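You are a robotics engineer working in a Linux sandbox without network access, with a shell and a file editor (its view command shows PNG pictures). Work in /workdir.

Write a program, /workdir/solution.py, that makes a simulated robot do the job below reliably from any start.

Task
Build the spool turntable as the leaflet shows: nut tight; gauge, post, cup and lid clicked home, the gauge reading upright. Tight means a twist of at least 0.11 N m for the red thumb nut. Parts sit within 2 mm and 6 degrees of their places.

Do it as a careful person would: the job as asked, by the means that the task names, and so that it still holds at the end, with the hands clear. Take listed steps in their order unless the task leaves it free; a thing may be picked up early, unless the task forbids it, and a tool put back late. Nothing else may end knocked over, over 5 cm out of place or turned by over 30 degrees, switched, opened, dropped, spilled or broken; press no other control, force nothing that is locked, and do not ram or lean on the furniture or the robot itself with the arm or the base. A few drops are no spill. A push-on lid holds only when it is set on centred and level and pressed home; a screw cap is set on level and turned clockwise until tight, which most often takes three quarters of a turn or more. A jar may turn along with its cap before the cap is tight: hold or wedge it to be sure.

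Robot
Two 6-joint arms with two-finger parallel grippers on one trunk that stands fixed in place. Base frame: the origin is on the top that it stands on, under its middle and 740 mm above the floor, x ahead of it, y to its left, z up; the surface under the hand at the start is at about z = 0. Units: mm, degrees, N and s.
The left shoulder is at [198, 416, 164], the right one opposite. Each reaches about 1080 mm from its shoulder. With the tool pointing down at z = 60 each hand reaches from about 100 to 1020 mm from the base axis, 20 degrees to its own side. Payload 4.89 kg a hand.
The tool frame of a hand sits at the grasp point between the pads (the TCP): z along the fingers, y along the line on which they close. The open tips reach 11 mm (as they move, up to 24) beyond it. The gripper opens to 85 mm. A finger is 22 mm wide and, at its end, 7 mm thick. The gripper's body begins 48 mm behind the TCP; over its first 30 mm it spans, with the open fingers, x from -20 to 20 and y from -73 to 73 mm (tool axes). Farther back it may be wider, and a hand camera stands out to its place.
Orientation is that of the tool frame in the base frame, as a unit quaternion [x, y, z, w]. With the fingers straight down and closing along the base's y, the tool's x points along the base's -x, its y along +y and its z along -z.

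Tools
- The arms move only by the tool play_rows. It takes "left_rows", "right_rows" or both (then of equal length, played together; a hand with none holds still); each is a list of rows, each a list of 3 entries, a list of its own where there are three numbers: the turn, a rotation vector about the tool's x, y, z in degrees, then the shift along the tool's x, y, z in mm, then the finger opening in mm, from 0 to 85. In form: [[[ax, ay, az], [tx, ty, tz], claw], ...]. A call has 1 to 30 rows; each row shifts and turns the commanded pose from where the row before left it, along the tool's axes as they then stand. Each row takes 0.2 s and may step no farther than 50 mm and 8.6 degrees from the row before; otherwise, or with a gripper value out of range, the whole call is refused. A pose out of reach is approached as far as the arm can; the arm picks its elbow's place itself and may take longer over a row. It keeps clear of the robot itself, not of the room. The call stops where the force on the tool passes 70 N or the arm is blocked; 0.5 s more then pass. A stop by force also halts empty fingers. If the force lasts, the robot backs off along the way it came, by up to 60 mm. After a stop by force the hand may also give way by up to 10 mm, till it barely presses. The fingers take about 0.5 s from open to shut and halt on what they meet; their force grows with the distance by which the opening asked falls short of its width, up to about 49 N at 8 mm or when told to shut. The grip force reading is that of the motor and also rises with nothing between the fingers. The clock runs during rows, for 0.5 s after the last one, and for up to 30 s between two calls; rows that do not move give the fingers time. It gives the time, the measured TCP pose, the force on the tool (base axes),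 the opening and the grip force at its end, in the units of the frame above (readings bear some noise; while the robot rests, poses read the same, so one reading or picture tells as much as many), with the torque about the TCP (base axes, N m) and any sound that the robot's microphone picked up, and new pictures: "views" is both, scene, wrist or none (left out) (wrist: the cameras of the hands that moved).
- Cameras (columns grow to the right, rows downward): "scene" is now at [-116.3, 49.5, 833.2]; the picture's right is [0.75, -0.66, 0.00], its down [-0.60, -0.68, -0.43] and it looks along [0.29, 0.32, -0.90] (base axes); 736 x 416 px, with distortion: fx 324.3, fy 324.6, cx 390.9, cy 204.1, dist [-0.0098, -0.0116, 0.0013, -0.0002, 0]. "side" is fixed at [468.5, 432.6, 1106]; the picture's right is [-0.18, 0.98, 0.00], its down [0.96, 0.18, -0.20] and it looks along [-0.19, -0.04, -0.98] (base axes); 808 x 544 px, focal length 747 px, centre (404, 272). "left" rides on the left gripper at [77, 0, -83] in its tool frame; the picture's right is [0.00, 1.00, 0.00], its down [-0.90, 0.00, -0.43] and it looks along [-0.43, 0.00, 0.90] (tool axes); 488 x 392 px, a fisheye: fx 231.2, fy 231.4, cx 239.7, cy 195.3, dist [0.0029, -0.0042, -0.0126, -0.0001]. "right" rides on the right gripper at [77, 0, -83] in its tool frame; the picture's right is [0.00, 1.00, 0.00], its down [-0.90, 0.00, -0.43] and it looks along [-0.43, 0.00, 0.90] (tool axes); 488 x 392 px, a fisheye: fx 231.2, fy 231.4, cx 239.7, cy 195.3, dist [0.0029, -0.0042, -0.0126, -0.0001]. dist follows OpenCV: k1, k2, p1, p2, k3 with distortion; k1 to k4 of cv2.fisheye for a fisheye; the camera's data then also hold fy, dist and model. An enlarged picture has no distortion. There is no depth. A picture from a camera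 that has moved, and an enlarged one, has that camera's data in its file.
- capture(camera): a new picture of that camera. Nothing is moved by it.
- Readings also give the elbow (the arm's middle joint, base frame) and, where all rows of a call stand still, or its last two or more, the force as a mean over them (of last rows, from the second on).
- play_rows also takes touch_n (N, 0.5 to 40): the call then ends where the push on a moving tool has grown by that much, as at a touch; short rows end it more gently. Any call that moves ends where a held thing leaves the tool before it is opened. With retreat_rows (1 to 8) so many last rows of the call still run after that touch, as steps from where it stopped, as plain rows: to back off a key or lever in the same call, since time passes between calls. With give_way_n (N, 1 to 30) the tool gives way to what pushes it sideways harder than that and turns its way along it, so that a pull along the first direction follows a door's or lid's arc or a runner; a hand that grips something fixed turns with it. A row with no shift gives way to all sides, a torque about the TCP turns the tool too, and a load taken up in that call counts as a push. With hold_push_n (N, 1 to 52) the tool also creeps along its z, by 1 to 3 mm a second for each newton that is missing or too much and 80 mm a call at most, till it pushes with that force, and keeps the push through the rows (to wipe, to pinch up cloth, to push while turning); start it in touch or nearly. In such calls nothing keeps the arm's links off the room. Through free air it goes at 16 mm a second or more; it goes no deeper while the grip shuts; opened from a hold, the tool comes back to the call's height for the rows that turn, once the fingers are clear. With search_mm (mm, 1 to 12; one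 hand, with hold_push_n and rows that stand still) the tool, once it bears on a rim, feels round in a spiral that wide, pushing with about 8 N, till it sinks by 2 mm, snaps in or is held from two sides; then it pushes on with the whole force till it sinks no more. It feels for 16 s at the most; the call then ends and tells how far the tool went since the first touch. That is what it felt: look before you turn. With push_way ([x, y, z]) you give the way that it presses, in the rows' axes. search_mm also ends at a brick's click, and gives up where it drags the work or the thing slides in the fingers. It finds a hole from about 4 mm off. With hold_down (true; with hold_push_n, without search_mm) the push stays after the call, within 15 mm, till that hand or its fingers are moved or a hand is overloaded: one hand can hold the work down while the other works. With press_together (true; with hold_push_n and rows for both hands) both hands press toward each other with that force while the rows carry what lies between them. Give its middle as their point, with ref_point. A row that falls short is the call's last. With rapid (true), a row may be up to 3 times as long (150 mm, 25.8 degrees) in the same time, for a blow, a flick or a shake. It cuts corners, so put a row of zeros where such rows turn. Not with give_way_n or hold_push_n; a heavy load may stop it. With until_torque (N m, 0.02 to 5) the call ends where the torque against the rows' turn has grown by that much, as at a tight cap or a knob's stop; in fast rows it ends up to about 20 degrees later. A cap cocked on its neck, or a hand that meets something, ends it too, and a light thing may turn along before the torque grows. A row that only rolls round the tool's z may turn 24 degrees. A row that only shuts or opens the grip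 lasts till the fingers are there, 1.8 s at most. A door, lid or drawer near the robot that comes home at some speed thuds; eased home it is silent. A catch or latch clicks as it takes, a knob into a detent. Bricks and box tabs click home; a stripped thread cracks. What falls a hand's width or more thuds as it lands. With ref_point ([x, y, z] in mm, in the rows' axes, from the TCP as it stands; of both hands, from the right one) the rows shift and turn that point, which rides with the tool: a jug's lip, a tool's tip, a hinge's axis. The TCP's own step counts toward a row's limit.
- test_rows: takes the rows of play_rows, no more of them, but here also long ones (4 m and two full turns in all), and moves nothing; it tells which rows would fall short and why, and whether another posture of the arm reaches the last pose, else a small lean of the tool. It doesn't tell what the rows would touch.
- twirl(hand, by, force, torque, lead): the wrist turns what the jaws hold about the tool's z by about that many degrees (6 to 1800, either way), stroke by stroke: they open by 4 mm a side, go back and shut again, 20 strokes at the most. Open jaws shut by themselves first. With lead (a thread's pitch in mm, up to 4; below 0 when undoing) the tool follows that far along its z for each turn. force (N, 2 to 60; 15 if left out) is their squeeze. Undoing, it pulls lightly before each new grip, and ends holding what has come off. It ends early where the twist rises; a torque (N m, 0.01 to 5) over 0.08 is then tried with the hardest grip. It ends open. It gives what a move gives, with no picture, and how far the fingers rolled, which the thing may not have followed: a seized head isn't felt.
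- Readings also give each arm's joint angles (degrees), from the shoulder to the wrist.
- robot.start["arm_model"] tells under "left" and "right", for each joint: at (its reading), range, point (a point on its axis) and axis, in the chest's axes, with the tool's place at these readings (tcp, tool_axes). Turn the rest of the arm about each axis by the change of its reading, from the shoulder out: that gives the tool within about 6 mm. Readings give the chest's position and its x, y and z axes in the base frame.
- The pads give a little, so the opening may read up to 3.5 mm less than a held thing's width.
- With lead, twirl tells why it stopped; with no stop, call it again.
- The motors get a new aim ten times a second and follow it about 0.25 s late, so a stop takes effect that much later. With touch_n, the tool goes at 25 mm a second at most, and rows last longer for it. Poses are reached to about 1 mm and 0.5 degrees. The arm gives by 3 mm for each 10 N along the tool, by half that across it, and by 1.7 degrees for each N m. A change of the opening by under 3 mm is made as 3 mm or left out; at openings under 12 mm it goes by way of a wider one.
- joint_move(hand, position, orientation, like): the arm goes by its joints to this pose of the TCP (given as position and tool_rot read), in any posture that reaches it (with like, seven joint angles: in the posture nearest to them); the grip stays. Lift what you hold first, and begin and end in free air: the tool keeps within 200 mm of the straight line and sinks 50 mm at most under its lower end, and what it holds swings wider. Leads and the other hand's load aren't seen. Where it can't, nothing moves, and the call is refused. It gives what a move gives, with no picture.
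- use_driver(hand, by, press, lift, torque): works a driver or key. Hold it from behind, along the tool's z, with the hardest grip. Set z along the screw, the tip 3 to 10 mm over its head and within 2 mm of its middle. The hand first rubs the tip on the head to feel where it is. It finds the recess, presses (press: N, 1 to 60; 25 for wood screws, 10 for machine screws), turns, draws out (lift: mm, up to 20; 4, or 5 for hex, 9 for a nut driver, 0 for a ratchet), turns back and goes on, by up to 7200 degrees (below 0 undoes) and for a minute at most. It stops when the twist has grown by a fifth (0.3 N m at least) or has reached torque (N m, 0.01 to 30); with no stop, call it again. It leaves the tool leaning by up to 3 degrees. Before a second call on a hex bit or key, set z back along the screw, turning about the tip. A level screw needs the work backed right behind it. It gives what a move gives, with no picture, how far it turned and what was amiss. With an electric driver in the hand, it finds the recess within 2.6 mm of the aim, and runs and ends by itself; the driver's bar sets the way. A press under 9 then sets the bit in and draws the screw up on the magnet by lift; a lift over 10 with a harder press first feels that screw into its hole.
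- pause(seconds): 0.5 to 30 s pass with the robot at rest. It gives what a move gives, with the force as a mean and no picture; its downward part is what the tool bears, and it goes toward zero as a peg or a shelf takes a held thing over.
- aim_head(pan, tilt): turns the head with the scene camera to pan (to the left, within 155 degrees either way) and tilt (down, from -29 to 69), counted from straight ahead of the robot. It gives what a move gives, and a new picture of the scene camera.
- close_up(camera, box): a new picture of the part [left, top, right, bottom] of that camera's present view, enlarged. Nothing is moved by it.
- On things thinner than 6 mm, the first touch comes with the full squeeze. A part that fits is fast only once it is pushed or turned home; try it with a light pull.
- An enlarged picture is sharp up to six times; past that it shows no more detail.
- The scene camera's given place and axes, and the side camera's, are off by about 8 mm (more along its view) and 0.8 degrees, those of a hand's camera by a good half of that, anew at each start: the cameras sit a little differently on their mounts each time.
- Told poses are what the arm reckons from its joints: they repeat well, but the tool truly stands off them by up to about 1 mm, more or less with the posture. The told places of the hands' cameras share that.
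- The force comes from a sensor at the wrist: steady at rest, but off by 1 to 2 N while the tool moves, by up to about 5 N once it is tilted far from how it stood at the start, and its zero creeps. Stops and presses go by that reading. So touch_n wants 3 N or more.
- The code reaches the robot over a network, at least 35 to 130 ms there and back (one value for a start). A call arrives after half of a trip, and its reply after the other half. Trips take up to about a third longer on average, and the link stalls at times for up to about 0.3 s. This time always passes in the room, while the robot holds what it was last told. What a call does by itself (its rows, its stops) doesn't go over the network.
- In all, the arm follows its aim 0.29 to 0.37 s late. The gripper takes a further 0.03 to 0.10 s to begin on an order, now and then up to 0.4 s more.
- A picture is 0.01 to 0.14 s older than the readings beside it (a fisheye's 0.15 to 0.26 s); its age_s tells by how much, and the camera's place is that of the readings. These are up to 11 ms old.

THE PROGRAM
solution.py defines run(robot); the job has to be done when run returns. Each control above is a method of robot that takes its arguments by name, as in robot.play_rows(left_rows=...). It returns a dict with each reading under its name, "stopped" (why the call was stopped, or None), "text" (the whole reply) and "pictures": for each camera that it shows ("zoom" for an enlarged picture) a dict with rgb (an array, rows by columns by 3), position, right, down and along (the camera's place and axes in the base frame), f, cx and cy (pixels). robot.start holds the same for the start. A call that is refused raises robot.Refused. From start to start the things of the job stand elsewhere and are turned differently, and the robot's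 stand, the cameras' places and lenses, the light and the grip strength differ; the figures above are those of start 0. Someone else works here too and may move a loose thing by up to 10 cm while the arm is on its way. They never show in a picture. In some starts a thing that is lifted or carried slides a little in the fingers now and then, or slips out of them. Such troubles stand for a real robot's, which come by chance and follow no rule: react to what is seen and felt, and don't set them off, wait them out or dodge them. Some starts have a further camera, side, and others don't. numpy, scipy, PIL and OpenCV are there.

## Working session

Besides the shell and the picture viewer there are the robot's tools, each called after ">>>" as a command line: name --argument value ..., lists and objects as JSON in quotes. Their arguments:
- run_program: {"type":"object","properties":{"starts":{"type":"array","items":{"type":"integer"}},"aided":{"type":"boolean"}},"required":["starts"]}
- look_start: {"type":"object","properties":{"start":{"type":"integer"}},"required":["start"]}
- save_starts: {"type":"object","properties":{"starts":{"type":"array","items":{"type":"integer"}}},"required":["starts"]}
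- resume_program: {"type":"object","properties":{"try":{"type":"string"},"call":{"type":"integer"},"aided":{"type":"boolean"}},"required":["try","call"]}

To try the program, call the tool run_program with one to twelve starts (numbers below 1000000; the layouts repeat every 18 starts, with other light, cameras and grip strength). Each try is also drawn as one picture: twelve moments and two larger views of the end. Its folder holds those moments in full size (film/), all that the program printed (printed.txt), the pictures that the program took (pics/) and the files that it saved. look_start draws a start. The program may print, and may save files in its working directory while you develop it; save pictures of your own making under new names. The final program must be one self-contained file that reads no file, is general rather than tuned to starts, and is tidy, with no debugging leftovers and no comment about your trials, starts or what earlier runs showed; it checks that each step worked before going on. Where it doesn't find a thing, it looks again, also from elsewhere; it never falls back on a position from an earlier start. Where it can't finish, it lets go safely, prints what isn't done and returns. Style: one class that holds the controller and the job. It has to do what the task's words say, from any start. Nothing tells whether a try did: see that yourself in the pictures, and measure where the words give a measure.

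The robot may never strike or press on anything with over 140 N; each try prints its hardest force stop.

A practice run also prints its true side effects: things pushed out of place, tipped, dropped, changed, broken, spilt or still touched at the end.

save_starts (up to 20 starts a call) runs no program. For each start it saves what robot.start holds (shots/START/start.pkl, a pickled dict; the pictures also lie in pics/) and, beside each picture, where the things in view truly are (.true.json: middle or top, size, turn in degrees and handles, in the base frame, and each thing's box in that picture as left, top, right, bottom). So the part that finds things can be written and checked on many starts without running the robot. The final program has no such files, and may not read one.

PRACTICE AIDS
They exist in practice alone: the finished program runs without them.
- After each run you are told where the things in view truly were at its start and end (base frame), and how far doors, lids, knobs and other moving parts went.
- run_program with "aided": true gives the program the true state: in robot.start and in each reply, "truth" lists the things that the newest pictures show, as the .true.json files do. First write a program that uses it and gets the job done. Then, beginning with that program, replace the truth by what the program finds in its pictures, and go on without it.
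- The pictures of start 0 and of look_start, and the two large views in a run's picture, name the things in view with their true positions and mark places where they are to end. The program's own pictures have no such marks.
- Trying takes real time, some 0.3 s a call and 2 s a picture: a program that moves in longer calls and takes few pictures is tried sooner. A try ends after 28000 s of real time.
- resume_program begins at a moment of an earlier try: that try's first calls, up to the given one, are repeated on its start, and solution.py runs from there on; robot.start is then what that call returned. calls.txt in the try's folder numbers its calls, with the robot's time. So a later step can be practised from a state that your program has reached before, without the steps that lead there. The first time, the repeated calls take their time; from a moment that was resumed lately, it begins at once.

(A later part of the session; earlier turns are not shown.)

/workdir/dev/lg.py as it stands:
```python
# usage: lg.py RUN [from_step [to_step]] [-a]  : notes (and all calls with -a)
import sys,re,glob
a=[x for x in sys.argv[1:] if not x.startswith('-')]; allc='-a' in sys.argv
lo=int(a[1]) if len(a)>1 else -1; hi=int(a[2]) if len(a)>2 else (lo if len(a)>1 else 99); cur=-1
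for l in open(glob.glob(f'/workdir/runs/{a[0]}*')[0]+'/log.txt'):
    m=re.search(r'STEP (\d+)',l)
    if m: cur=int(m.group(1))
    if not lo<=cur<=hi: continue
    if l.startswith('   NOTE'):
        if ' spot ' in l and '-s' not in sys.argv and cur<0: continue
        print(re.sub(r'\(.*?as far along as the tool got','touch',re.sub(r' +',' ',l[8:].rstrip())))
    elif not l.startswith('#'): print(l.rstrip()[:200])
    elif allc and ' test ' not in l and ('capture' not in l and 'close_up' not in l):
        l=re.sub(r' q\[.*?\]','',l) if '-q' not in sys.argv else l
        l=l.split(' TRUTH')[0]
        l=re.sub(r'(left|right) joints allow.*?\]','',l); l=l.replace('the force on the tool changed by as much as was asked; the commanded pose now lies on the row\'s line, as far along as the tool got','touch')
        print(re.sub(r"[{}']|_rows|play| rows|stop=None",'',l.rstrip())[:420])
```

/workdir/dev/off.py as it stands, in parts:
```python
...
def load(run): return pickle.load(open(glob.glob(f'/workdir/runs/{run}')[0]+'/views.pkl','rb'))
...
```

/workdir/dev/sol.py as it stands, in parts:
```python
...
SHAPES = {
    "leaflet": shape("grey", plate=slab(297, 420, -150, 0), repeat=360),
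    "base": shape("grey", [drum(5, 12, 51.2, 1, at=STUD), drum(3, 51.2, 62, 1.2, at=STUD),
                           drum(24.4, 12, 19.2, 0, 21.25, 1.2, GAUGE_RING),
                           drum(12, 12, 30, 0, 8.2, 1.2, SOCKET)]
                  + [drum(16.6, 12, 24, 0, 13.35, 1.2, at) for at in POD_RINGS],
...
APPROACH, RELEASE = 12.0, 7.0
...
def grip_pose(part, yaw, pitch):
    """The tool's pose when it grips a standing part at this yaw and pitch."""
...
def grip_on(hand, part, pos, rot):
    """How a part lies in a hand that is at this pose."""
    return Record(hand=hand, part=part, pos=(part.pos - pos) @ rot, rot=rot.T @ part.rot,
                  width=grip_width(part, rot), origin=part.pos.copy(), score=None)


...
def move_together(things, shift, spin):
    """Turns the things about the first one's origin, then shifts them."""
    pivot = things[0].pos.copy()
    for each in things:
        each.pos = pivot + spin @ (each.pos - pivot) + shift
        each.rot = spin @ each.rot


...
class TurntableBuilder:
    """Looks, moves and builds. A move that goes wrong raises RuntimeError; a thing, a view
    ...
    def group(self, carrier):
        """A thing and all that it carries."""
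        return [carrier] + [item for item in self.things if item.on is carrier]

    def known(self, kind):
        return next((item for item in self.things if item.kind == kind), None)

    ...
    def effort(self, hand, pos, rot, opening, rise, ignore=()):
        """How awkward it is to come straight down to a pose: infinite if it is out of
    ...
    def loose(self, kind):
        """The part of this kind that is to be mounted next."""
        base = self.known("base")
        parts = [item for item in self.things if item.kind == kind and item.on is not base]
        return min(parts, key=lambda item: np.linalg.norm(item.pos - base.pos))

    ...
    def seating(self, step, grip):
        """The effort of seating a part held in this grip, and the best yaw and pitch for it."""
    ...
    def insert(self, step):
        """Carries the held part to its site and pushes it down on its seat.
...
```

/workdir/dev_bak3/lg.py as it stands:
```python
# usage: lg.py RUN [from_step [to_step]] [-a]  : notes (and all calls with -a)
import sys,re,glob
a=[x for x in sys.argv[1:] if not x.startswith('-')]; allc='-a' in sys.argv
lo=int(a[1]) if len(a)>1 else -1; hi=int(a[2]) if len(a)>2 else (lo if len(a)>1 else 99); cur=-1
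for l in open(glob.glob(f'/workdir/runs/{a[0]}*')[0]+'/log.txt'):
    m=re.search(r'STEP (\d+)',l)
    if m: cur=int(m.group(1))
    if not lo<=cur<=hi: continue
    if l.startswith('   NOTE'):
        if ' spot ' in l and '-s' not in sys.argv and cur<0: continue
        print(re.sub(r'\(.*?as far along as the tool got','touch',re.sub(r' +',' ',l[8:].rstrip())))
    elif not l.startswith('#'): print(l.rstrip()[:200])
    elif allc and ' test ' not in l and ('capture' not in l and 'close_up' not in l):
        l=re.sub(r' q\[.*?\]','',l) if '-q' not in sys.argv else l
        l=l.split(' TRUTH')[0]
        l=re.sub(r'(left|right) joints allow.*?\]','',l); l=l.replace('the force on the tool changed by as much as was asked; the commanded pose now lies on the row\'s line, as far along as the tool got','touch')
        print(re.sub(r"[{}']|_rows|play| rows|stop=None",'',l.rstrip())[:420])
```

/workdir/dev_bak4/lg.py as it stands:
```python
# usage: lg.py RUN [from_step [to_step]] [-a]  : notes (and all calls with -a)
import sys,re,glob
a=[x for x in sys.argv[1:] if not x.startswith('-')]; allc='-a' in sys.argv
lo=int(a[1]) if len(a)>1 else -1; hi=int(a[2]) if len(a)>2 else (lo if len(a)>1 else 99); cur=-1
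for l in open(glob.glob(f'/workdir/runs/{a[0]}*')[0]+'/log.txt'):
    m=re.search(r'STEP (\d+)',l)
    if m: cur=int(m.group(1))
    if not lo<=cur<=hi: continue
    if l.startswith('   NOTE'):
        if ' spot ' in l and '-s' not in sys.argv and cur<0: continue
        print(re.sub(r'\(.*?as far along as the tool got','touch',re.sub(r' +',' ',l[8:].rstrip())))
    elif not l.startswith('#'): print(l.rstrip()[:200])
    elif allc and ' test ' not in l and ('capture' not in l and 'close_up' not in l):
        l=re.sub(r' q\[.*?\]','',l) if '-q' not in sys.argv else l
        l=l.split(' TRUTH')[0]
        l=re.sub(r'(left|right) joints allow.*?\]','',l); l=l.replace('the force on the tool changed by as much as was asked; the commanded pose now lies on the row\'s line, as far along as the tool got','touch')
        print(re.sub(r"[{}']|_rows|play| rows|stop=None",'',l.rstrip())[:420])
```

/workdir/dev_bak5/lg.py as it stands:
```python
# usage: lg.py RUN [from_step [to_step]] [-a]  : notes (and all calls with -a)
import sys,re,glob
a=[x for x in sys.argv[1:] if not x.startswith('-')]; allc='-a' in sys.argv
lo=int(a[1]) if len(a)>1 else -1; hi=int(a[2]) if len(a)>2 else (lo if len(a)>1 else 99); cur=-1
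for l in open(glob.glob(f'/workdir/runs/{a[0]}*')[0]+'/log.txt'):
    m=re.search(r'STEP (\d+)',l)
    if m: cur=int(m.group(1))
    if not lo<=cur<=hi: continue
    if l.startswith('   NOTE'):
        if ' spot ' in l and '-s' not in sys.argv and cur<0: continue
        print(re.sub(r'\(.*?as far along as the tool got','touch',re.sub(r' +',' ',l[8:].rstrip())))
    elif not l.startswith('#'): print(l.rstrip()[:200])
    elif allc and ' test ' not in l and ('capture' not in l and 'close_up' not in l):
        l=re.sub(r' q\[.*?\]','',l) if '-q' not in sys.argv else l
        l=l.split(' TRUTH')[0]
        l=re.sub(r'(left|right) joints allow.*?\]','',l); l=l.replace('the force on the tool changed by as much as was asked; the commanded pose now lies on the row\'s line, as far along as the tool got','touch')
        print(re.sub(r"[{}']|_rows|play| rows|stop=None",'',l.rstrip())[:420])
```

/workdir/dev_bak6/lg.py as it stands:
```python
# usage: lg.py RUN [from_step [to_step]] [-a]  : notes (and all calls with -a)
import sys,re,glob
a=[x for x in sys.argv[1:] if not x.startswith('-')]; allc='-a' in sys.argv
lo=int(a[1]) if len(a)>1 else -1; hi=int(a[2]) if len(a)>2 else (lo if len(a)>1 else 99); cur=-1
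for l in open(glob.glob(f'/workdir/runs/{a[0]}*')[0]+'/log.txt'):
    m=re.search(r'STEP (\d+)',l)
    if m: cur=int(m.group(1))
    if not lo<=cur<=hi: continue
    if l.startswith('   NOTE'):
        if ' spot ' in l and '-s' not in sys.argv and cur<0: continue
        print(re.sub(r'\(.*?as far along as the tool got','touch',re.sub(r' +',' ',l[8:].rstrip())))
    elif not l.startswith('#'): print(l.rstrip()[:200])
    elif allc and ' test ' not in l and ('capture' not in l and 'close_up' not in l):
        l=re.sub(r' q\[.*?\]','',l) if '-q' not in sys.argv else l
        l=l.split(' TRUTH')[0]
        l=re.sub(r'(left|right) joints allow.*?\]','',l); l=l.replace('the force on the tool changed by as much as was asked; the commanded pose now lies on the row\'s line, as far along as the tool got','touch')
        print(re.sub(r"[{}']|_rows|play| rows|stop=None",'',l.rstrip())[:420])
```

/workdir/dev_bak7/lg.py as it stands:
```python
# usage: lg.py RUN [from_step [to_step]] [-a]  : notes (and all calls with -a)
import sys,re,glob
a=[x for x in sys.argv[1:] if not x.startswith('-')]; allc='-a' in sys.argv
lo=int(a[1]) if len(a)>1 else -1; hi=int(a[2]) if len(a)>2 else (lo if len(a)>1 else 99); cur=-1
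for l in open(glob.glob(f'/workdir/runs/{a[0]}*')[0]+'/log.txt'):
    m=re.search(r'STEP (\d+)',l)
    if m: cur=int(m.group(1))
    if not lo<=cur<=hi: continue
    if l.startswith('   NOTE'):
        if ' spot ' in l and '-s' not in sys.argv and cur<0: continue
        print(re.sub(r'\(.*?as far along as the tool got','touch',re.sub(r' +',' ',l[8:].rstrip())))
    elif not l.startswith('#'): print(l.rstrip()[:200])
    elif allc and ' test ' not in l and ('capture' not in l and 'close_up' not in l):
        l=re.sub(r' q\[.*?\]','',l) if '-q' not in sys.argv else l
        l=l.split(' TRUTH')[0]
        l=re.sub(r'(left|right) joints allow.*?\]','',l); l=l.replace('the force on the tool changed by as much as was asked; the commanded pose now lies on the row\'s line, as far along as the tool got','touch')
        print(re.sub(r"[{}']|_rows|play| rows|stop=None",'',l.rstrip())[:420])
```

>>> run_program --starts '[116,110,113,119,121,124]' --aided true

```text
start 116: the program ran to its end; ended at 1748 s after 879 calls; force stops 0; side effects: none; picture: runs/050_start116/film.png
truly, at the start (base frame, mm): turntable base middle [309.0, 429.0, 31.0], turned -110.0 degrees; race disc middle [255.0, 624.0, 7.0], turned -92.0 degrees; ball cage middle [194.0, 764.0, 7.0], turned -97.0 degrees; spool platter middle [285.0, 223.0, 10.0], turned -92.0 degrees; sample spool middle [467.0, 117.0, 22.0], turned -82.0 degrees; steel ball middle [380.0, 720.0, 13.0], turned -94.0 degrees; steel ball middle [376.0, 674.0, 13.0], turned -94.0 degrees; steel ball middle [373.0, 628.0, 13.0], turned -94.0 degrees; steel ball middle [426.0, 717.0, 13.0], turned -94.0 degrees; steel ball middle [422.0, 671.0, 13.0], turned -94.0 degrees; steel ball middle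 [419.0, 625.0, 13.0], turned -94.0 degrees; felt plug middle [532.0, 230.0, 9.0], turned -63.0 degrees; desiccant pod middle [309.0, 804.0, 20.0], turned -65.0 degrees; desiccant pod middle [397.0, 816.0, 20.0], turned -101.0 degrees; red thumb nut middle [165.0, 238.0, 7.0], turned -63.0 degrees; wiper post middle [456.0, 323.0, 24.0], turned -111.0 degrees
truly, at the end (base frame, mm): turntable base middle [304.0, 414.0, 31.0], turned -110.0 degrees; race disc middle [312.0, 438.0, 19.0], turned -128.0 degrees; ball cage middle [312.0, 438.0, 22.0], turned -170.0 degrees; spool platter middle [312.0, 437.0, 40.0], turned -176.0 degrees; sample spool middle [311.0, 437.0, 58.0], turned -132.0 degrees; steel ball middle [288.0, 466.0, 23.0], turned 178.0 degrees; steel ball middle [348.0, 443.0, 23.0], turned -137.0 degrees; steel ball middle [300.0, 403.0, 23.0], turned -96.0 degrees; steel ball middle [275.0, 431.0, 23.0], turned -122.0 degrees; steel ball middle [324.0, 472.0, 23.0], turned -78.0 degrees; steel ball middle [335.0, 410.0, 23.0], turned -4.0 degrees; felt plug middle [316.0, 324.0, 72.0], turned -140.0 degrees; desiccant pod middle [288.0, 517.0, 32.0], turned -85.0 degrees; desiccant pod middle [382.0, 482.0, 32.0], turned -132.0 degrees; red thumb nut middle [312.0, 438.0, 58.0], turned -155.0 degrees; wiper post middle [316.0, 324.0, 36.0], turned -95.0 degrees
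troubles: [] cpu 196
dropped at steps [(1, 17), (2, 10), (3, 12), (4, 13), (7, 3), (13, 15), (14, 3), (15, 5), (16, 7)]

start 110: the program ran to its end; ended at 1668 s after 835 calls; force stops 0; side effects: none; picture: runs/050_start110/film.png
truly, at the start (base frame, mm): turntable base middle [252.0, 443.0, 31.0], turned -81.0 degrees; race disc middle [100.0, 644.0, 7.0], turned -107.0 degrees; ball cage middle [149.0, 802.0, 7.0], turned -58.0 degrees; spool platter middle [60.0, 285.0, 10.0], turned -114.0 degrees; sample spool middle [420.0, 126.0, 22.0], turned -116.0 degrees; steel ball middle [291.0, 716.0, 13.0], turned -97.0 degrees; steel ball middle [286.0, 670.0, 13.0], turned -97.0 degrees; steel ball middle [280.0, 625.0, 13.0], turned -97.0 degrees; steel ball middle [337.0, 711.0, 13.0], turned -97.0 degrees; steel ball middle [331.0, 665.0, 13.0], turned -97.0 degrees; steel ball middle [326.0, 619.0, 13.0], turned -97.0 degrees; felt plug middle [342.0, 293.0, 9.0], turned -77.0 degrees; desiccant pod middle [222.0, 686.0, 20.0], turned -72.0 degrees; desiccant pod middle [262.0, 836.0, 20.0], turned -91.0 degrees; red thumb nut middle [160.0, 149.0, 7.0], turned -92.0 degrees; wiper post middle [216.0, 247.0, 24.0], turned -85.0 degrees
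truly, at the end (base frame, mm): turntable base middle [272.0, 413.0, 31.0], turned -81.0 degrees; race disc middle [268.0, 438.0, 19.0], turned 157.0 degrees; ball cage middle [269.0, 438.0, 22.0], turned -142.0 degrees; spool platter middle [268.0, 438.0, 40.0], turned -120.0 degrees; sample spool middle [268.0, 437.0, 58.0], turned -152.0 degrees; steel ball middle [235.0, 451.0, 23.0], turned -172.0 degrees; steel ball middle [297.0, 461.0, 23.0], turned -124.0 degrees; steel ball middle [274.0, 402.0, 23.0], turned 131.0 degrees; steel ball middle [239.0, 415.0, 23.0], turned -109.0 degrees; steel ball middle [264.0, 475.0, 23.0], turned -83.0 degrees; steel ball middle [303.0, 424.0, 23.0], turned -170.0 degrees; felt plug middle [326.0, 341.0, 72.0], turned -99.0 degrees; desiccant pod middle [208.0, 496.0, 32.0], turned -158.0 degrees; desiccant pod middle [307.0, 511.0, 32.0], turned -111.0 degrees; red thumb nut middle [268.0, 438.0, 58.0], turned -154.0 degrees; wiper post middle [326.0, 341.0, 36.0], turned -91.0 degrees
troubles: ['209s the left hand fell short', '1582s the fingers met something on their way to the spool'] cpu 216
dropped at steps [(0, 11), (2, 4), (5, 14), (12, 2), (14, 2), (15, 17), (16, 16), (17, 11)]

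start 113: the program ran to its end; ended at 1419 s after 723 calls; force stops 0; side effects: none; picture: runs/050_start113/film.png
truly, at the start (base frame, mm): turntable base middle [306.0, 430.0, 31.0], turned -98.0 degrees; race disc middle [188.0, 629.0, 7.0], turned -107.0 degrees; ball cage middle [281.0, 787.0, 7.0], turned -83.0 degrees; spool platter middle [289.0, 229.0, 10.0], turned -98.0 degrees; sample spool middle [490.0, 94.0, 22.0], turned -71.0 degrees; steel ball middle [410.0, 698.0, 13.0], turned -99.0 degrees; steel ball middle [402.0, 653.0, 13.0], turned -99.0 degrees; steel ball middle [395.0, 607.0, 13.0], turned -99.0 degrees; steel ball middle [455.0, 691.0, 13.0], turned -99.0 degrees; steel ball middle [448.0, 645.0, 13.0], turned -99.0 degrees; steel ball middle [441.0, 600.0, 13.0], turned -99.0 degrees; felt plug middle [470.0, 208.0, 9.0], turned -112.0 degrees; desiccant pod middle [333.0, 692.0, 20.0], turned -68.0 degrees; desiccant pod middle [526.0, 749.0, 20.0], turned -126.0 degrees; red thumb nut middle [128.0, 221.0, 7.0], turned -100.0 degrees; wiper post middle [478.0, 303.0, 24.0], turned -52.0 degrees
truly, at the end (base frame, mm): turntable base middle [299.0, 415.0, 31.0], turned -98.0 degrees; race disc middle [303.0, 440.0, 19.0], turned -159.0 degrees; ball cage middle [303.0, 441.0, 22.0], turned -97.0 degrees; spool platter middle [303.0, 440.0, 40.0], turned 179.0 degrees; sample spool middle [490.0, 94.0, 22.0], turned -71.0 degrees; steel ball middle [274.0, 462.0, 23.0], turned 172.0 degrees; steel ball middle [337.0, 455.0, 23.0], turned -128.0 degrees; steel ball middle [298.0, 405.0, 23.0], turned -69.0 degrees; steel ball middle [270.0, 426.0, 23.0], turned -128.0 degrees; steel ball middle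 [308.0, 477.0, 23.0], turned 126.0 degrees; steel ball middle [332.0, 418.0, 23.0], turned -9.0 degrees; felt plug middle [470.0, 208.0, 9.0], turned -112.0 degrees; desiccant pod middle [263.0, 512.0, 32.0], turned -52.0 degrees; desiccant pod middle [361.0, 498.0, 32.0], turned -106.0 degrees; red thumb nut middle [303.0, 440.0, 64.0], turned 163.0 degrees; wiper post middle [478.0, 303.0, 24.0], turned -52.0 degrees
Stopped: no way to grip the nut.
Not mounted: nut, post, cup, felt, lid, spool.
troubles: ['259s the pod is not where it was', '1128s no way to grip the nut', '1160s no way to grip the nut', '1193s no way to grip the nut', '1226s no way to grip the nut', '1259s no way to grip the nut', '1292s no way to grip the nut', '1326s no way to grip the nut', '1358s no way to grip the nut', '1391s no way to grip the nut', '1391s no way to grip the nut'] cpu 236
dropped at steps [(0, 8), (1, 11), (2, 6), (11, 5), (12, 6)]

start 119: the program ran to its end; ended at 1786 s after 941 calls; force stops 0; side effects: none; picture: runs/050_start119/film.png
truly, at the start (base frame, mm): turntable base middle [250.0, 424.0, 31.0], turned -96.0 degrees; race disc middle [88.0, 546.0, 7.0], turned -103.0 degrees; ball cage middle [169.0, 781.0, 7.0], turned -44.0 degrees; spool platter middle [90.0, 280.0, 10.0], turned -85.0 degrees; sample spool middle [376.0, 106.0, 22.0], turned -82.0 degrees; steel ball middle [284.0, 699.0, 13.0], turned -89.0 degrees; steel ball middle [284.0, 653.0, 13.0], turned -89.0 degrees; steel ball middle [285.0, 607.0, 13.0], turned -89.0 degrees; steel ball middle [330.0, 699.0, 13.0], turned -89.0 degrees; steel ball middle [330.0, 653.0, 13.0], turned -89.0 degrees; steel ball middle [331.0, 607.0, 13.0], turned -89.0 degrees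; felt plug middle [274.0, 207.0, 9.0], turned -117.0 degrees; desiccant pod middle [197.0, 664.0, 20.0], turned -100.0 degrees; desiccant pod middle [279.0, 786.0, 20.0], turned -105.0 degrees; red thumb nut middle [158.0, 106.0, 7.0], turned -89.0 degrees; wiper post middle [296.0, 272.0, 24.0], turned -107.0 degrees
truly, at the end (base frame, mm): turntable base middle [264.0, 410.0, 31.0], turned -95.0 degrees; race disc middle [266.0, 435.0, 19.0], turned -104.0 degrees; ball cage middle [266.0, 435.0, 22.0], turned -155.0 degrees; spool platter middle [266.0, 435.0, 40.0], turned 179.0 degrees; sample spool middle [266.0, 436.0, 58.0], turned -117.0 degrees; steel ball middle [236.0, 456.0, 23.0], turned -180.0 degrees; steel ball middle [299.0, 450.0, 23.0], turned -130.0 degrees; steel ball middle [263.0, 399.0, 23.0], turned 157.0 degrees; steel ball middle [233.0, 419.0, 23.0], turned -118.0 degrees; steel ball middle [270.0, 471.0, 23.0], turned -82.0 degrees; steel ball middle [297.0, 413.0, 23.0], turned -175.0 degrees; felt plug middle [298.0, 327.0, 72.0], turned -105.0 degrees; desiccant pod middle [222.0, 505.0, 32.0], turned -167.0 degrees; desiccant pod middle [321.0, 497.0, 32.0], turned -125.0 degrees; red thumb nut middle [266.0, 435.0, 58.0], turned -136.0 degrees; wiper post middle [299.0, 327.0, 36.0], turned -85.0 degrees
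troubles: [] cpu 255
dropped at steps [(0, 7), (1, 11), (2, 11), (3, 46), (4, 26), (12, 13), (13, 12), (14, 12), (15, 10), (16, 18), (17, 28)]

start 121: the program ran to its end; ended at 1878 s after 922 calls; force stops 0; side effects: none; picture: runs/050_start121/film.png
truly, at the start (base frame, mm): turntable base middle [366.0, 433.0, 31.0], turned -96.0 degrees; race disc middle [245.0, 628.0, 7.0], turned -90.0 degrees; ball cage middle [221.0, 777.0, 7.0], turned -110.0 degrees; spool platter middle [174.0, 286.0, 10.0], turned -99.0 degrees; sample spool middle [531.0, 105.0, 22.0], turned -103.0 degrees; steel ball middle [375.0, 706.0, 13.0], turned -82.0 degrees; steel ball middle [381.0, 660.0, 13.0], turned -82.0 degrees; steel ball middle [388.0, 615.0, 13.0], turned -82.0 degrees; steel ball middle [420.0, 712.0, 13.0], turned -82.0 degrees; steel ball middle [427.0, 667.0, 13.0], turned -82.0 degrees; steel ball middle [433.0, 621.0, 13.0], turned -82.0 degrees; felt plug middle [393.0, 282.0, 9.0], turned -122.0 degrees; desiccant pod middle [372.0, 777.0, 20.0], turned -108.0 degrees; desiccant pod middle [546.0, 712.0, 20.0], turned -70.0 degrees; red thumb nut middle [375.0, 191.0, 7.0], turned -101.0 degrees; wiper post middle [405.0, 230.0, 24.0], turned -75.0 degrees
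truly, at the end (base frame, mm): turntable base middle [321.0, 409.0, 31.0], turned -95.0 degrees; race disc middle [323.0, 433.0, 19.0], turned -125.0 degrees; ball cage middle [324.0, 434.0, 22.0], turned -156.0 degrees; spool platter middle [323.0, 434.0, 40.0], turned 167.0 degrees; sample spool middle [323.0, 435.0, 58.0], turned -138.0 degrees; steel ball middle [294.0, 456.0, 23.0], turned -171.0 degrees; steel ball middle [359.0, 449.0, 23.0], turned -103.0 degrees; steel ball middle [321.0, 398.0, 23.0], turned -51.0 degrees; steel ball middle [290.0, 419.0, 23.0], turned -111.0 degrees; steel ball middle [328.0, 471.0, 23.0], turned 145.0 degrees; steel ball middle [355.0, 412.0, 23.0], turned 11.0 degrees; felt plug middle [356.0, 325.0, 72.0], turned -172.0 degrees; desiccant pod middle [378.0, 495.0, 32.0], turned -142.0 degrees; desiccant pod middle [279.0, 503.0, 32.0], turned -91.0 degrees; red thumb nut middle [323.0, 434.0, 58.0], turned -161.0 degrees; wiper post middle [356.0, 325.0, 36.0], turned -64.0 degrees
troubles: ['634s the cage slipped out of the fingers', '1780s the fingers met something on their way to the spool'] cpu 226
dropped at steps [(0, 4), (1, 13), (2, 9), (3, 15), (4, 30), (5, 5), (8, 6), (11, 35), (13, 12), (17, 35)]

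start 124: the program ran to its end; ended at 1973 s after 1004 calls; force stops 0; side effects: none; picture: runs/050_start124/film.png
truly, at the start (base frame, mm): turntable base middle [243.0, 418.0, 31.0], turned -82.0 degrees; race disc middle [66.0, 595.0, 7.0], turned -121.0 degrees; ball cage middle [88.0, 755.0, 7.0], turned -80.0 degrees; spool platter middle [183.0, 224.0, 10.0], turned -94.0 degrees; sample spool middle [419.0, 111.0, 22.0], turned -90.0 degrees; steel ball middle [289.0, 691.0, 13.0], turned -74.0 degrees; steel ball middle [302.0, 647.0, 13.0], turned -74.0 degrees; steel ball middle [315.0, 603.0, 13.0], turned -74.0 degrees; steel ball middle [334.0, 704.0, 13.0], turned -74.0 degrees; steel ball middle [346.0, 660.0, 13.0], turned -74.0 degrees; steel ball middle [359.0, 616.0, 13.0], turned -74.0 degrees; felt plug middle [302.0, 189.0, 9.0], turned -57.0 degrees; desiccant pod middle [288.0, 798.0, 20.0], turned -110.0 degrees; desiccant pod middle [467.0, 688.0, 20.0], turned -115.0 degrees; red thumb nut middle [3.0, 174.0, 7.0], turned -71.0 degrees; wiper post middle [316.0, 259.0, 24.0], turned -60.0 degrees
truly, at the end (base frame, mm): turntable base middle [271.0, 410.0, 31.0], turned -86.0 degrees; race disc middle [270.0, 435.0, 19.0], turned -163.0 degrees; ball cage middle [270.0, 435.0, 22.0], turned 155.0 degrees; spool platter middle [270.0, 435.0, 40.0], turned -165.0 degrees; sample spool middle [270.0, 434.0, 58.0], turned -131.0 degrees; steel ball middle [237.0, 451.0, 23.0], turned -162.0 degrees; steel ball middle [300.0, 457.0, 23.0], turned -102.0 degrees; steel ball middle [273.0, 398.0, 23.0], turned 169.0 degrees; steel ball middle [240.0, 413.0, 23.0], turned -117.0 degrees; steel ball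 middle [268.0, 471.0, 23.0], turned -56.0 degrees; steel ball middle [303.0, 420.0, 23.0], turned -147.0 degrees; felt plug middle [318.0, 333.0, 72.0], turned -54.0 degrees; desiccant pod middle [315.0, 504.0, 32.0], turned -139.0 degrees; desiccant pod middle [216.0, 498.0, 32.0], turned -154.0 degrees; red thumb nut middle [270.0, 435.0, 58.0], turned -151.0 degrees; wiper post middle [319.0, 333.0, 36.0], turned -45.0 degrees
troubles: [] cpu 231
dropped at steps [(0, 16), (1, 15), (2, 17), (3, 41), (4, 23), (5, 8), (7, 13), (12, 3), (13, 16), (14, 18), (15, 3)]
```

```bash
cd /workdir/dev && python3 lg.py 050_start113 12 | cut -c1-220 | head -40; grep -o "TRUTH.*" ../runs/050_start113/log.txt | tail -1 | tr ']' '\n' | grep -A3 -i nut | head; echo; python3 lg.py 050_start110 17 | cut -c1-220; echo; python3 lg.py 050_start121 17 | cut -c1-220;  python3 lg.py 050_start121 4 | cut -c1-220
```

```text
#572 1059s STEP 12 nut
#572 1059s plan nut (75, 0) 5.02
#576 1067s sight nut 0.7 True [0.59 0.68 0. ] -0.0
#580 1074s grip nut 22.0 48.9 [ 1.1 -0.4 0.8] [-0.61 1.02 -0.33]
#581 1074s sight nut 0.6 True [-0.72 0.09 0. ] -0.0
#582 1074s marks 591 0.7
#586 1088s in hand 0.94 0.95 [-0.59 0. 0.54] 0.64 22.0
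#587 1088s base 0.59 [ 1.12 0.09 -0.01] [298.6 415.18 0. ] -98.53
#588 1088s support 0.57 [-0.31 0.38 0. ] [299.03 415.4 0. ] -98.53
#591 1091s in hand 0.87 0.89 [-0.5 0. 0.46] 0.48 22.0
#593 1094s TROUBLE the nut slipped INJECTED 6 mm over its seat
 at mount_next:1983 > insert:1771 > come_down:2129 RuntimeError
#600 1108s base 0.57 [ 0.91 -0.44 0.08] [300.04 415.4 0. ] -98.52
#604 1117s outlook right -40
#604 1117s stranger [303.98 434.88 56.5 ] 0.55
#604 1117s stranger [317.52 442.61 56.5 ] 0.21
#610 1128s made out nut 0.69 [302.5 439.96 57.45] [-0. -0.02 1. ] [(0.69, 0), (0.63, 180), (0.62, 180), (0.38, 140), (0.35, 120)]
#610 1128s plan nut None inf
#610 1128s TROUBLE no way to grip the nut
 at mount_next:1973 > hover_over:1714 LookupError
#613 1141s base 0.55 [-0.1 0.02 -0.01] [299.95 415.43 0. ] -98.58
#617 1149s outlook right -40
#617 1149s stranger [305.45 434.98 56.5 ] 0.54
#617 1149s stranger [291.91 442.71 56.5 ] 0.21
#623 1160s made out nut 0.68 [302.4 440.02 57.04] [-0. -0.02 1. ] [(0.68, 0), (0.62, 180), (0.61, 180), (0.6, 180), (0.35, 120)]
#623 1160s plan nut None inf
#623 1160s TROUBLE no way to grip the nut
 at mount_next:1973 > hover_over:1714 LookupError
#626 1173s base 0.56 [-0.13 0.1 -0.01] [299.78 415.39 0. ] -98.49
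#630 1182s outlook right -40
#630 1182s stranger [305.34 435.07 56.5 ] 0.58
#630 1182s stranger [291.81 442.81 56.5 ] 0.21
#636 1193s made out nut 0.69 [302.54 440.04 56.83] [-0. -0.02 1. ] [(0.69, 0), (0.63, 180), (0.62, 180), (0.38, 140), (0.35, 120)]
#636 1193s plan nut None inf
#636 1193s TROUBLE no way to grip the nut
 at mount_next:1973 > hover_over:1714 LookupError
#639 1206s base 0.54 [0.21 0.09 0.02] [299.93 415.22 0. ] -98.55
#643 1215s outlook right -40
#643 1215s stranger [305.45 435.05 56.5 ] 0.55
#643 1215s stranger [291.92 442.79 56.5 ] 0.22
y-106.0t0 red thumb nut[303.0, 440.0, 64.0
y163.0t0 wiper post[478.0, 303.0, 24.0
y-52.0t0

#751 1496s STEP 17 spool
#751 1496s plan spool (45, 0) 12.2
#755 1505s sight spool 0.79 True [1.62 0.81 0. ] -0.0
#759 1512s grip spool 25.0 49.9 [ 0.3 -1.7 4.2] [ 0.84 -0.17 0.6 ]
#760 1512s sight spool 0.79 True [ 0.79 -0.05 0. ] -0.0
#761 1512s marks 447 0.91
#765 1536s in hand 0.85 0.84 [ 0.13 -0. 0.17] -0.15 25.4
#766 1536s base 0.62 [0.27 0.66 0.01] [272.7 412.31 0. ] -81.09
#767 1536s support 0.77 [-0.18 0.29 0. ] [268.96 437.32 31. ] -81.09
#770 1540s in hand 0.89 0.89 [ 0.05 -0. 0.12] -0.05 25.4
#772 1544s TROUBLE the spool slipped INJECTED 11 mm over its seat
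 at mount_next:1983 > insert:1771 > come_down:2129 RuntimeError
#778 1551s base 0.65 [ 0.16 -0.4 0.01] [272.73 411.87 0. ] -81.0
#781 1556s outlook right -40
#781 1556s stranger [220.32 407.02 34. ] 0.26
#787 1566s made out spool 0.62 [269.55 436.68 35.24] [0. 0.01 1. ] [(0.62, 0), (0.35, 10), (0.34, 10), (0.28, 10), (0.26, 10)]
#787 1566s plan spool (135, 10) 38.93
#791 1582s TROUBLE the fingers met something on their way to the spool
 at mount_next:1973 > grasp:1651 RuntimeError
#797 1591s base 0.64 [0.2 0.16 0.02] [272.48 411.93 0. ] -81.05
#800 1596s outlook right -40
#800 1596s stranger [219.89 407.01 34. ] 0.26
#806 1606s made out spool 0.63 [269.41 436.61 35.32] [0. 0.01 1. ] [(0.63, 0), (0.62, 0), (0.33, 10), (0.24, 10), (0.14, 10)]
#806 1606s plan spool (135, 10) 41.17
#812 1625s grip spool 26.1 49.8 [-1.5 -0.6 6.7] [-0.51 -0.05 3.03]
#815 1629s base 0.58 [ 0.22 -0.87 -0.04] [273.25 412.39 0. ] -81.19
#816 1629s placed 0.77 True [-0.59 1.2 0.88] 0.0
#820 1639s pressed 10 {} 2.2 [-2.6 -1.7 9.4] False
#821 1641s pressed 10 {} 0.0 [-2. -0.6 9.5] False
#821 1641s pushed [-0.27 0.4 -1.24] False
#826 1649s base 0.65 [ 0.95 -0.25 0.09] [272.5 411.75 0. ] -81.02
#828 1649s placed 0.71 True [-0.91 0.9 -0.62] 0.0

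#835 1682s STEP 17 spool
#835 1682s plan spool (30, 0) 12.33
#839 1691s sight spool 0.86 True [6.32 1.94 0. ] -0.0
#843 1698s grip spool 24.8 51.0 [-0.3 -1.3 2.1] [ 0.92 -0.27 0.78]
#844 1698s sight spool 0.86 True [ 1.12 -0.03 0. ] -0.0
#845 1698s marks 369 0.93
#849 1714s in hand 0.88 0.88 [ 0.03 -0. 0.09] -0.07 24.8
#850 1714s base 0.65 [1.2 0.76 0.01] [321.07 409.3 0. ] -95.39
#851 1714s support 0.83 [-0.29 0.29 -0. ] [323.73 434.46 31. ] -95.39
#854 1718s in hand 0.88 0.87 [-0.03 -0. -0.05] -0.01 24.8
#856 1721s TROUBLE the spool slipped INJECTED 35 mm over its seat
 at mount_next:1983 > insert:1771 > come_down:2129 RuntimeError
#863 1734s base 0.65 [ 0.89 -0.51 0.08] [322.1 409.34 0. ] -95.32
#867 1743s outlook right -40
#867 1743s stranger [265.8 410.94 34. ] 0.23
#873 1754s made out spool 0.71 [323.12 434.87 35.75] [0. 0.01 1. ] [(0.71, 0), (0.7, 0), (0.69, 0), (0.19, 20), (0.11, 10)]
#873 1754s plan spool (270, 0) 32.73
#878 1780s TROUBLE the fingers met something on their way to the spool
 at mount_next:1973 > grasp:1651 RuntimeError
#885 1797s base 0.62 [ 0.08 -0.18 0.01] [322.25 409.46 0. ] -95.41
#889 1806s outlook right -40
#889 1806s stranger [266.76 412.41 34. ] 0.23
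#895 1817s made out spool 0.71 [323.29 434.81 35.6 ] [0. 0.01 1. ] [(0.71, 0), (0.7, 0), (0.69, 0), (0.4, 10), (0.16, 10)]
#895 1817s plan spool (225, -10) 34.49
#901 1839s grip spool 25.6 50.5 [-0.2 1. 5.9] [ 0.05 -0.16 3.43]
#904 1843s base 0.62 [-0.85 -1.05 -0.16] [320.89 409.59 0. ] -95.35
#905 1843s placed 0.72 True [-0.65 0.34 0.83] 0.0
#909 1853s pressed 10 {} 0.8 [-0.7 -1.2 10.5] False
#909 1853s pushed [-0.52 0.57 -0.26] False
#914 1861s base 0.66 [ 1.21 -0.28 0.1 ] [322.1 409.28 0. ] -95.46
#916 1861s placed 0.71 True [-0.48 1.49 -1.37] 0.0
#324 611s STEP 4 cage
#324 611s plan cage (90, 0) 4.16
#328 620s sight cage 0.83 True [0.22 2.01 0. ] 9.45
#332 626s grip cage 40.0 50.5 [-0.2 0.3 0.6] [ 0.81 -0.51 0.06]
#333 626s sight cage 0.84 True [ 0.67 -0.05 0. ] 9.56
#334 626s marks 696 0.91
#336 634s TROUBLE the cage slipped out of the fingers
 at mount_next:1983 > insert:1766 > take_aim:1750 > travel:866 > glide:764 > play:755 RuntimeError
#343 646s base 0.59 [ 0.29 -0.61 0.08] [365.01 432.16 0. ] -96.54
#347 654s outlook left -40
#347 654s stranger [253.38 740.1 7.25] 0.75
#347 654s stranger [255.33 687.71 7.25] 0.26
#347 654s stranger [206.81 714.88 7.25] 0.24
#347 654s stranger [301.9 718.76 7.25] 0.23
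#347 654s stranger [286.38 780.86 7.25] 0.22
#347 654s stranger [212.63 773.1 7.25] 0.21
#354 666s made out cage 0.88 [253. 737.17 0.47] [-0. 0. 1.] [(0.88, 0), (0.79, 0), (0.77, 0), (0.76, 0), (0.71, 0)]
#360 682s made out cage 0.9 [252.87 737.1 0.37] [0. 0. 1.] [(0.9, 0), (0.86, 0), (0.8, 0), (0.79, 0), (0.78, 0)]
#360 682s plan cage (60, 0) 4.35
#364 698s base 0.6 [-0.09 0.15 -0.03] [365.1 432.31 0. ] -96.46
#366 698s placed 0.73 True [-0.42 0.66 -0.8 ] 0.0
#366 698s plan cage (60, 0) 4.35
#370 708s sight cage 0.83 True [-0.09 0.03 0. ] 2.47
#374 714s grip cage 40.0 50.5 [-0.8 0.8 0.6] [-0.73 -0.48 -0.24]
#375 714s sight cage 0.82 True [-0.31 0.33 0. ] 2.48
#376 714s marks 740 0.9
#380 729s in hand 0.89 0.89 [-0.04 0. 0.1 ] 0.06 40.0
#381 729s base 0.59 [-0.33 0.82 0. ] [365.11 433.2 0. ] -96.46
#382 729s support 0.88 [-0.17 0.29 -0. ] [367.98 458.37 12. ] -96.46
#385 733s in hand 0.88 0.87 [-0.07 -0. 0.13] 0.15 40.0
#387 737s TROUBLE the cage slipped INJECTED 30 mm over its seat
 at mount_next:1983 > insert:1771 > come_down:2129 RuntimeError
#393 744s base 0.59 [ 0.15 -0.9 0.04] [365. 432.29 0. ] -96.51
#396 748s outlook left -40
#402 757s made out cage 0.8 [368.6 457.04 15.14] [-0. -0. 1.] [(0.8, 0), (0.53, 0), (0.52, 0), (0.51, 0), (0.5, 0)]
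#402 757s plan cage (30, 0) 4.05
#408 775s grip cage 40.0 50.2 [-0.9 0.9 0.6] [-0.21 0.08 0.42]
#411 778s base 0.62 [-0.3 -0.43 -0. ] [365.47 432.07 0. ] -96.64
#412 778s placed 0.78 True [-0.23 0. 0.02] -0.35
#416 787s pressed 10 {} 0.5 [-2.9 -0.7 9.9] False
#416 787s pushed [-0.32 -0.53 -0.43] False
```

```bash
cd /workdir/dev && grep -n "^def " p1_geometry.py; sed -n '/^def grip_pose/,/^def in_reach/p' p1_geometry.py | head -150
```

```text
26:def drum(radius, bottom, top, bevel=0.0, bore=0.0, funnel=0.0, at=(0.0, 0.0)):
32:def slab(length, width, bottom, top, corner=0.0):
37:def shape(colour, drums=(), plate=None, grip=None, repeat=0):
92:def fitting(kind, hand, support, site, entry, seat, clicks=False):
118:def run_of(steps):
148:def turn(vector):
153:def turn_between(first, second):
158:def wrap(angle, period=360):
162:def heading(rot):
167:def tilt_of(rot):
172:def stance(yaw, pitch=0.0):
178:def pitch_of(rot):
182:def tip_length(opening):
188:def hand_points(opening):
200:def grip_pose(part, yaw, pitch):
212:def grip_width(part, rot):
217:def rescue_grips(part):
236:def grip_on(hand, part, pos, rot):
242:def resting_pitch(grip):
256:def off_line(point, first, second):
263:def wrist_roll(hand, pos, rot):
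307:def well_in_reach(hand, pos, rot, spare=8.0):
313:def in_reach(step, pos, rot, spare=8.0):
326:def thing(kind, pos, rot=None):
332:def middle_of(item):
336:def turned_over(item):
340:def tipping(item):
346:def ways_to_fall(kind):
354:def unsteadiness(part, rot):
363:def move_together(things, shift, spin):
371:def gaps(item, points):
389:def ring(at, radius, height, step):
396:def skin(form):
404:def line(first, second, step):
413:def edges(item, eye, step):
445:def behind_box(points, eye, low, high):
453:def behind(item, points, eye):
473:def behind_hand(view, points):
489:def mount_view(view, mount):
495:def project(view, points):
506:def in_picture(view, pixels, border=3):
511:def sample(image, pixels, interpolation=cv2.INTER_LINEAR):
517:def edge_field(view):
527:def sharpness(view, item):
532:def edge_agreement(view, pixels, normals, blur):
539:def nearest_edges(view, pixels, normals, span):
553:def robust_step(slopes, misses, scale, stiffness):
562:def figures_on_top(view, gauge):
572:def telltale(view, part):
582:def marks_on(view, part):
604:def shine(view, middles):
619:def gleams(view, ball):
624:def colour_mask(view, colour):
636:def likely_places(view, kind, around, reach):
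def grip_pose(part, yaw, pitch):
    """The tool's pose when it grips a standing part at this yaw and pitch."""
    width, low = part.shape.grip
    rot, side = stance(yaw, pitch), 1 if pitch > 0 else -1
    inset = 11 * cos(radians(pitch)) * (1 - abs(pitch) / 55)
    if part.kind == "ball":
        inset, low = 6 - abs(pitch) / 7, low if part.on else low / 2
    corner = part.pos + low * UP + turn([0, 0, yaw]) @ (-side * inset, 0, 0)
    aside = SPOOL_WALL if part.kind == "spool" else 0.0
    return corner - rot @ (11 * side, aside, tip_length(width)), rot


def grip_width(part, rot):
    """How wide a part is between fingers that take it in this orientation."""
    return part.shape.top if abs(part.rot[:, 2] @ rot[:, 1]) > 0.7 else part.shape.grip[0]


def rescue_grips(part):
    """The tool poses that grip a part however it lies, with the fingers closing level:
    across it or, if it lies on its side, also from end to end."""
    axis, tilt = part.rot[:, 2], tilt_of(part.rot)
    toward = degrees(atan2(axis[1], axis[0]))
    yaws = toward + np.arange(0, 360, 90 if 75 < tilt < 105 else 180 if 6 < tilt < 170 else 30)
    if tilt < (65 if part.kind in DISCS else 40):
        lean = Rotation.align_vectors([axis], [UP])[0].as_matrix()
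        for yaw, pitch, higher in product(yaws, (20, *PITCHES), (0, 2)):
            pos, rot = grip_pose(thing(part.kind, higher * UP), yaw, pitch)
            yield part.pos + lean @ pos, lean @ rot
    elif part.kind not in DISCS:
        for yaw, pitch, depth in product(yaws, STEEP_PITCHES, (10, 7, 5.5, 4.5)):
            inside = depth / (cos(radians(pitch)) + abs(sin(radians(pitch))))
            rot = stance(yaw, pitch)
            point = np.sign(pitch) * (11 - inside), 0, tip_length(grip_width(part, rot)) - inside
            yield middle_of(part) - rot @ point, rot


def grip_on(hand, part, pos, rot):
    """How a part lies in a hand that is at this pose."""
    return Record(hand=hand, part=part, pos=(part.pos - pos) @ rot, rot=rot.T @ part.rot,
                  width=grip_width(part, rot), origin=part.pos.copy(), score=None)


def resting_pitch(grip):
    """The tool's pitch at which a held part is best stood on the table, and how poorly."""
    part = grip.part
    body = skin(part.shape) @ grip.rot.T + grip.pos
    fingers = hand_points(grip.width + RELEASE)
    options = []
    for pitch in STEEP_PITCHES:
        rot = stance(0, pitch)
        drop = max(0.0, (body @ rot[2]).min() - (fingers @ rot[2]).min())
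        lean = 0.0 if part.kind == "ball" else unsteadiness(part, rot @ grip.rot)
        options.append((lean + drop / 8 + abs(pitch) / 400, pitch))
    return min(options)[::-1]


def off_line(point, first, second):
    """The distance of a point from the line between two others."""
    way = second - first
    along = min(1.0, max(0.0, (point - first) @ way / (way @ way)))
    return float(np.linalg.norm(point - first - along * way))


def wrist_roll(hand, pos, rot):
    """The last joint's angle at this tool pose; None if the arm can't take the pose
    with its elbow up and clear of the robot."""
    side, along = SIDES[hand], rot[:, 2]
    foot = np.array([60.0, 420.0 * side, 0.0])
    hub = foot + 164 * UP
    wrist = pos - 242 * along - hub
    out = hypot(wrist[0], wrist[1])
    if out < 150:
        return None
    swing = atan2(wrist[1], wrist[0]) + side * asin(134 / out)
    ahead = np.array([cos(swing), sin(swing), 0])
    aside = side * np.array([sin(swing), -cos(swing), 0])
    if abs(swing) > radians(167) or abs(along @ aside) > 0.82:
        return None
    link = ahead * -(along @ UP) + UP * (along @ ahead)
    link /= np.linalg.norm(link)
    span = wrist - 100 * link - 134 * aside
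    bend = (span @ span - 425 ** 2 - 392 ** 2) / (2 * 425 * 392)
    if not cos(radians(157.5)) < bend < cos(radians(10)):
        return None
    lean = atan2(span @ ahead, span[2]) - atan2(392 * sin(acos(bend)), 425 + 392 * bend)
    elbow = hub + 425 * (sin(lean) * ahead + cos(lean) * UP)
    shoulder, upper_end, lower_end = hub + 138 * aside, elbow + 138 * aside, hub + span
    camera, body = pos + rot @ CAMERA_AT, pos - 90 * along
    other = foot * [1, -1, 1]
    roll = degrees(atan2(np.cross(link, rot[:, 0]) @ along, -link @ rot[:, 0]))
    margins = [
        168 - abs(roll),
        lower_end[2] - 135,
        off_line(camera, foot, hub) - 105,
        min(off_line(camera, hub, shoulder), off_line(camera, shoulder, upper_end)) - 114,
        off_line(camera, elbow, lower_end) - 112,
        min(off_line(body, hub, shoulder), off_line(body, shoulder, upper_end)) - 146,
        off_line(MAST, shoulder, upper_end) - 228,
        hypot(*(upper_end - MAST)[:2]) - 185,
        off_line(np.array([*MAST_FRONT, min(340, lower_end[2])]), lower_end, lower_end + 134 * aside) - 82,
        off_line(camera, other, other + 200 * UP) - 108,
        min(off_line(body + k * rot[:, 1], other, other + 200 * UP) - least
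            for k, least in ((-50, 128), (0, 133), (50, 128))),
    ]
    return roll if min(margins) > 0 else None


def well_in_reach(hand, pos, rot, spare=8.0):
    """Whether the arm can take this pose and those a little to each side of it."""
    return all(wrist_roll(hand, pos + spare * np.array(way), rot) is not None
               for way in ((1, 0, 0), (-1, 0, 0), (0, 1, 0), (0, -1, 0)))


def in_reach(step, pos, rot, spare=8.0):
```

```bash
cd /workdir/dev && cat off.py; cat > /tmp/o1.py <<'E'
import sys,pickle; sys.path.insert(0,'/workdir/dev')
from sol import *
import sol
c,blob=pickle.load(open('/workdir/runs/050_start113/snaps.pkl','rb'))[12]
b=TurntableBuilder.__new__(TurntableBuilder)
import __main__
try: d=pickle.loads(blob)
except Exception as e: print('ERR',e); raise
vars(b).update(d)
for t in b.things: t.shape=SHAPES[t.kind]; t.marks=None
b.tried=[]
step=b.steps[12]; nut=b.loose('nut'); base=b.known('base')
move_together(b.group(base), np.array([300.0,415.4,0])-base.pos, np.eye(3))
nut.pos=np.array([302.5,439.96,57.45]); nut.rot=np.eye(3)
for rise in (70,50,40,30,15):
    print(rise,[ (y,round(float(b.effort('right',*grip_pose(nut,y,0),22+APPROACH,rise,[nut])),1)) for y in range(0,360,45)])
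print(b.seating(step,grip_on('right',nut,*grip_pose(nut,45,0))))
E
python3 /tmp/o1.py
```

```text
import sys,pickle,time,glob,re; sys.path.insert(0,'/workdir/dev')
from sol import *
import sol
from mont import mont
np.set_printoptions(precision=2,suppress=True,linewidth=220)
def builder():
    st=pickle.load(open('/workdir/shots/0/start.pkl','rb'))
    return TurntableBuilder(Record(start=st,Refused=ValueError))
def view(d,mount=None):
    v=Record(hand=d['hand'],pos=d['pos'].copy(),rot=d['rot'],opening=d['opening'],focal=d['focal'],dist=d['dist'],centre=d['centre'],field=None,colours=None,d=d)
    v.rgb=cv2.imdecode(d['png'],1); v.soft=np.sqrt(cv2.GaussianBlur(v.rgb.astype(np.float32),(0,0),0.8)+4)
    mount_view(v,d['mount'] if mount is None else mount); return v
def load(run): return pickle.load(open(glob.glob(f'/workdir/runs/{run}')[0]+'/views.pkl','rb'))
def world(d):
    T=[thing(k,p,r) for k,p,r,on,h in d['things']]
    for t,(k,p,r,on,h) in zip(T,d['things']):
        t.on=next((u for u in T if u.kind==on),None); t.isheld=h
    return T
def draw(b,v,subjects,scale=1,col=(255,0,255),im=None,gain=True):
    if im is None:
        im=v.rgb.astype('f4'); im=np.clip(im*(230/np.percentile(im,99.5) if gain else 1),0,255).astype('u1')
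        im=cv2.resize(im,None,fx=scale,fy=scale,interpolation=cv2.INTER_CUBIC)
    for s in subjects:
        P,px,n,_=b.outline(v,[s],ON_TABLE)
        for u in (px+.5)*scale-.5: cv2.circle(im,(int(round(u[0])),int(round(u[1]))),0 if scale<1.5 else 1,col,-1)
    return im
def truth(run,when='start'):
    pass
def snap(run,step):
    c,blob=pickle.load(open(glob.glob(f'/workdir/runs/{run}')[0]+'/snaps.pkl','rb'))[step]
    b=builder(); vars(b).update(pickle.loads(blob)); b.tried=[]
    for t in b.things: t.shape=SHAPES[t.kind]; t.marks=None
    return b
70 [(0, inf), (45, inf), (90, inf), (135, inf), (180, inf), (225, inf), (270, inf), (315, inf)]
50 [(0, 2.7), (45, 2.2), (90, 2.3), (135, 2.8), (180, 3.3), (225, 3.8), (270, 3.7), (315, 3.2)]
40 [(0, 2.7), (45, 2.2), (90, 2.3), (135, 2.8), (180, 3.3), (225, 3.8), (270, 3.7), (315, 3.2)]
30 [(0, 2.7), (45, 2.2), (90, 2.3), (135, 2.8), (180, 3.3), (225, 3.8), (270, 3.7), (315, 3.2)]
15 [(0, 2.7), (45, 2.2), (90, 2.3), (135, 2.8), (180, 3.3), (225, 3.8), (270, 3.7), (315, 3.2)]
(2.9898825802149482, (30, 0))
```

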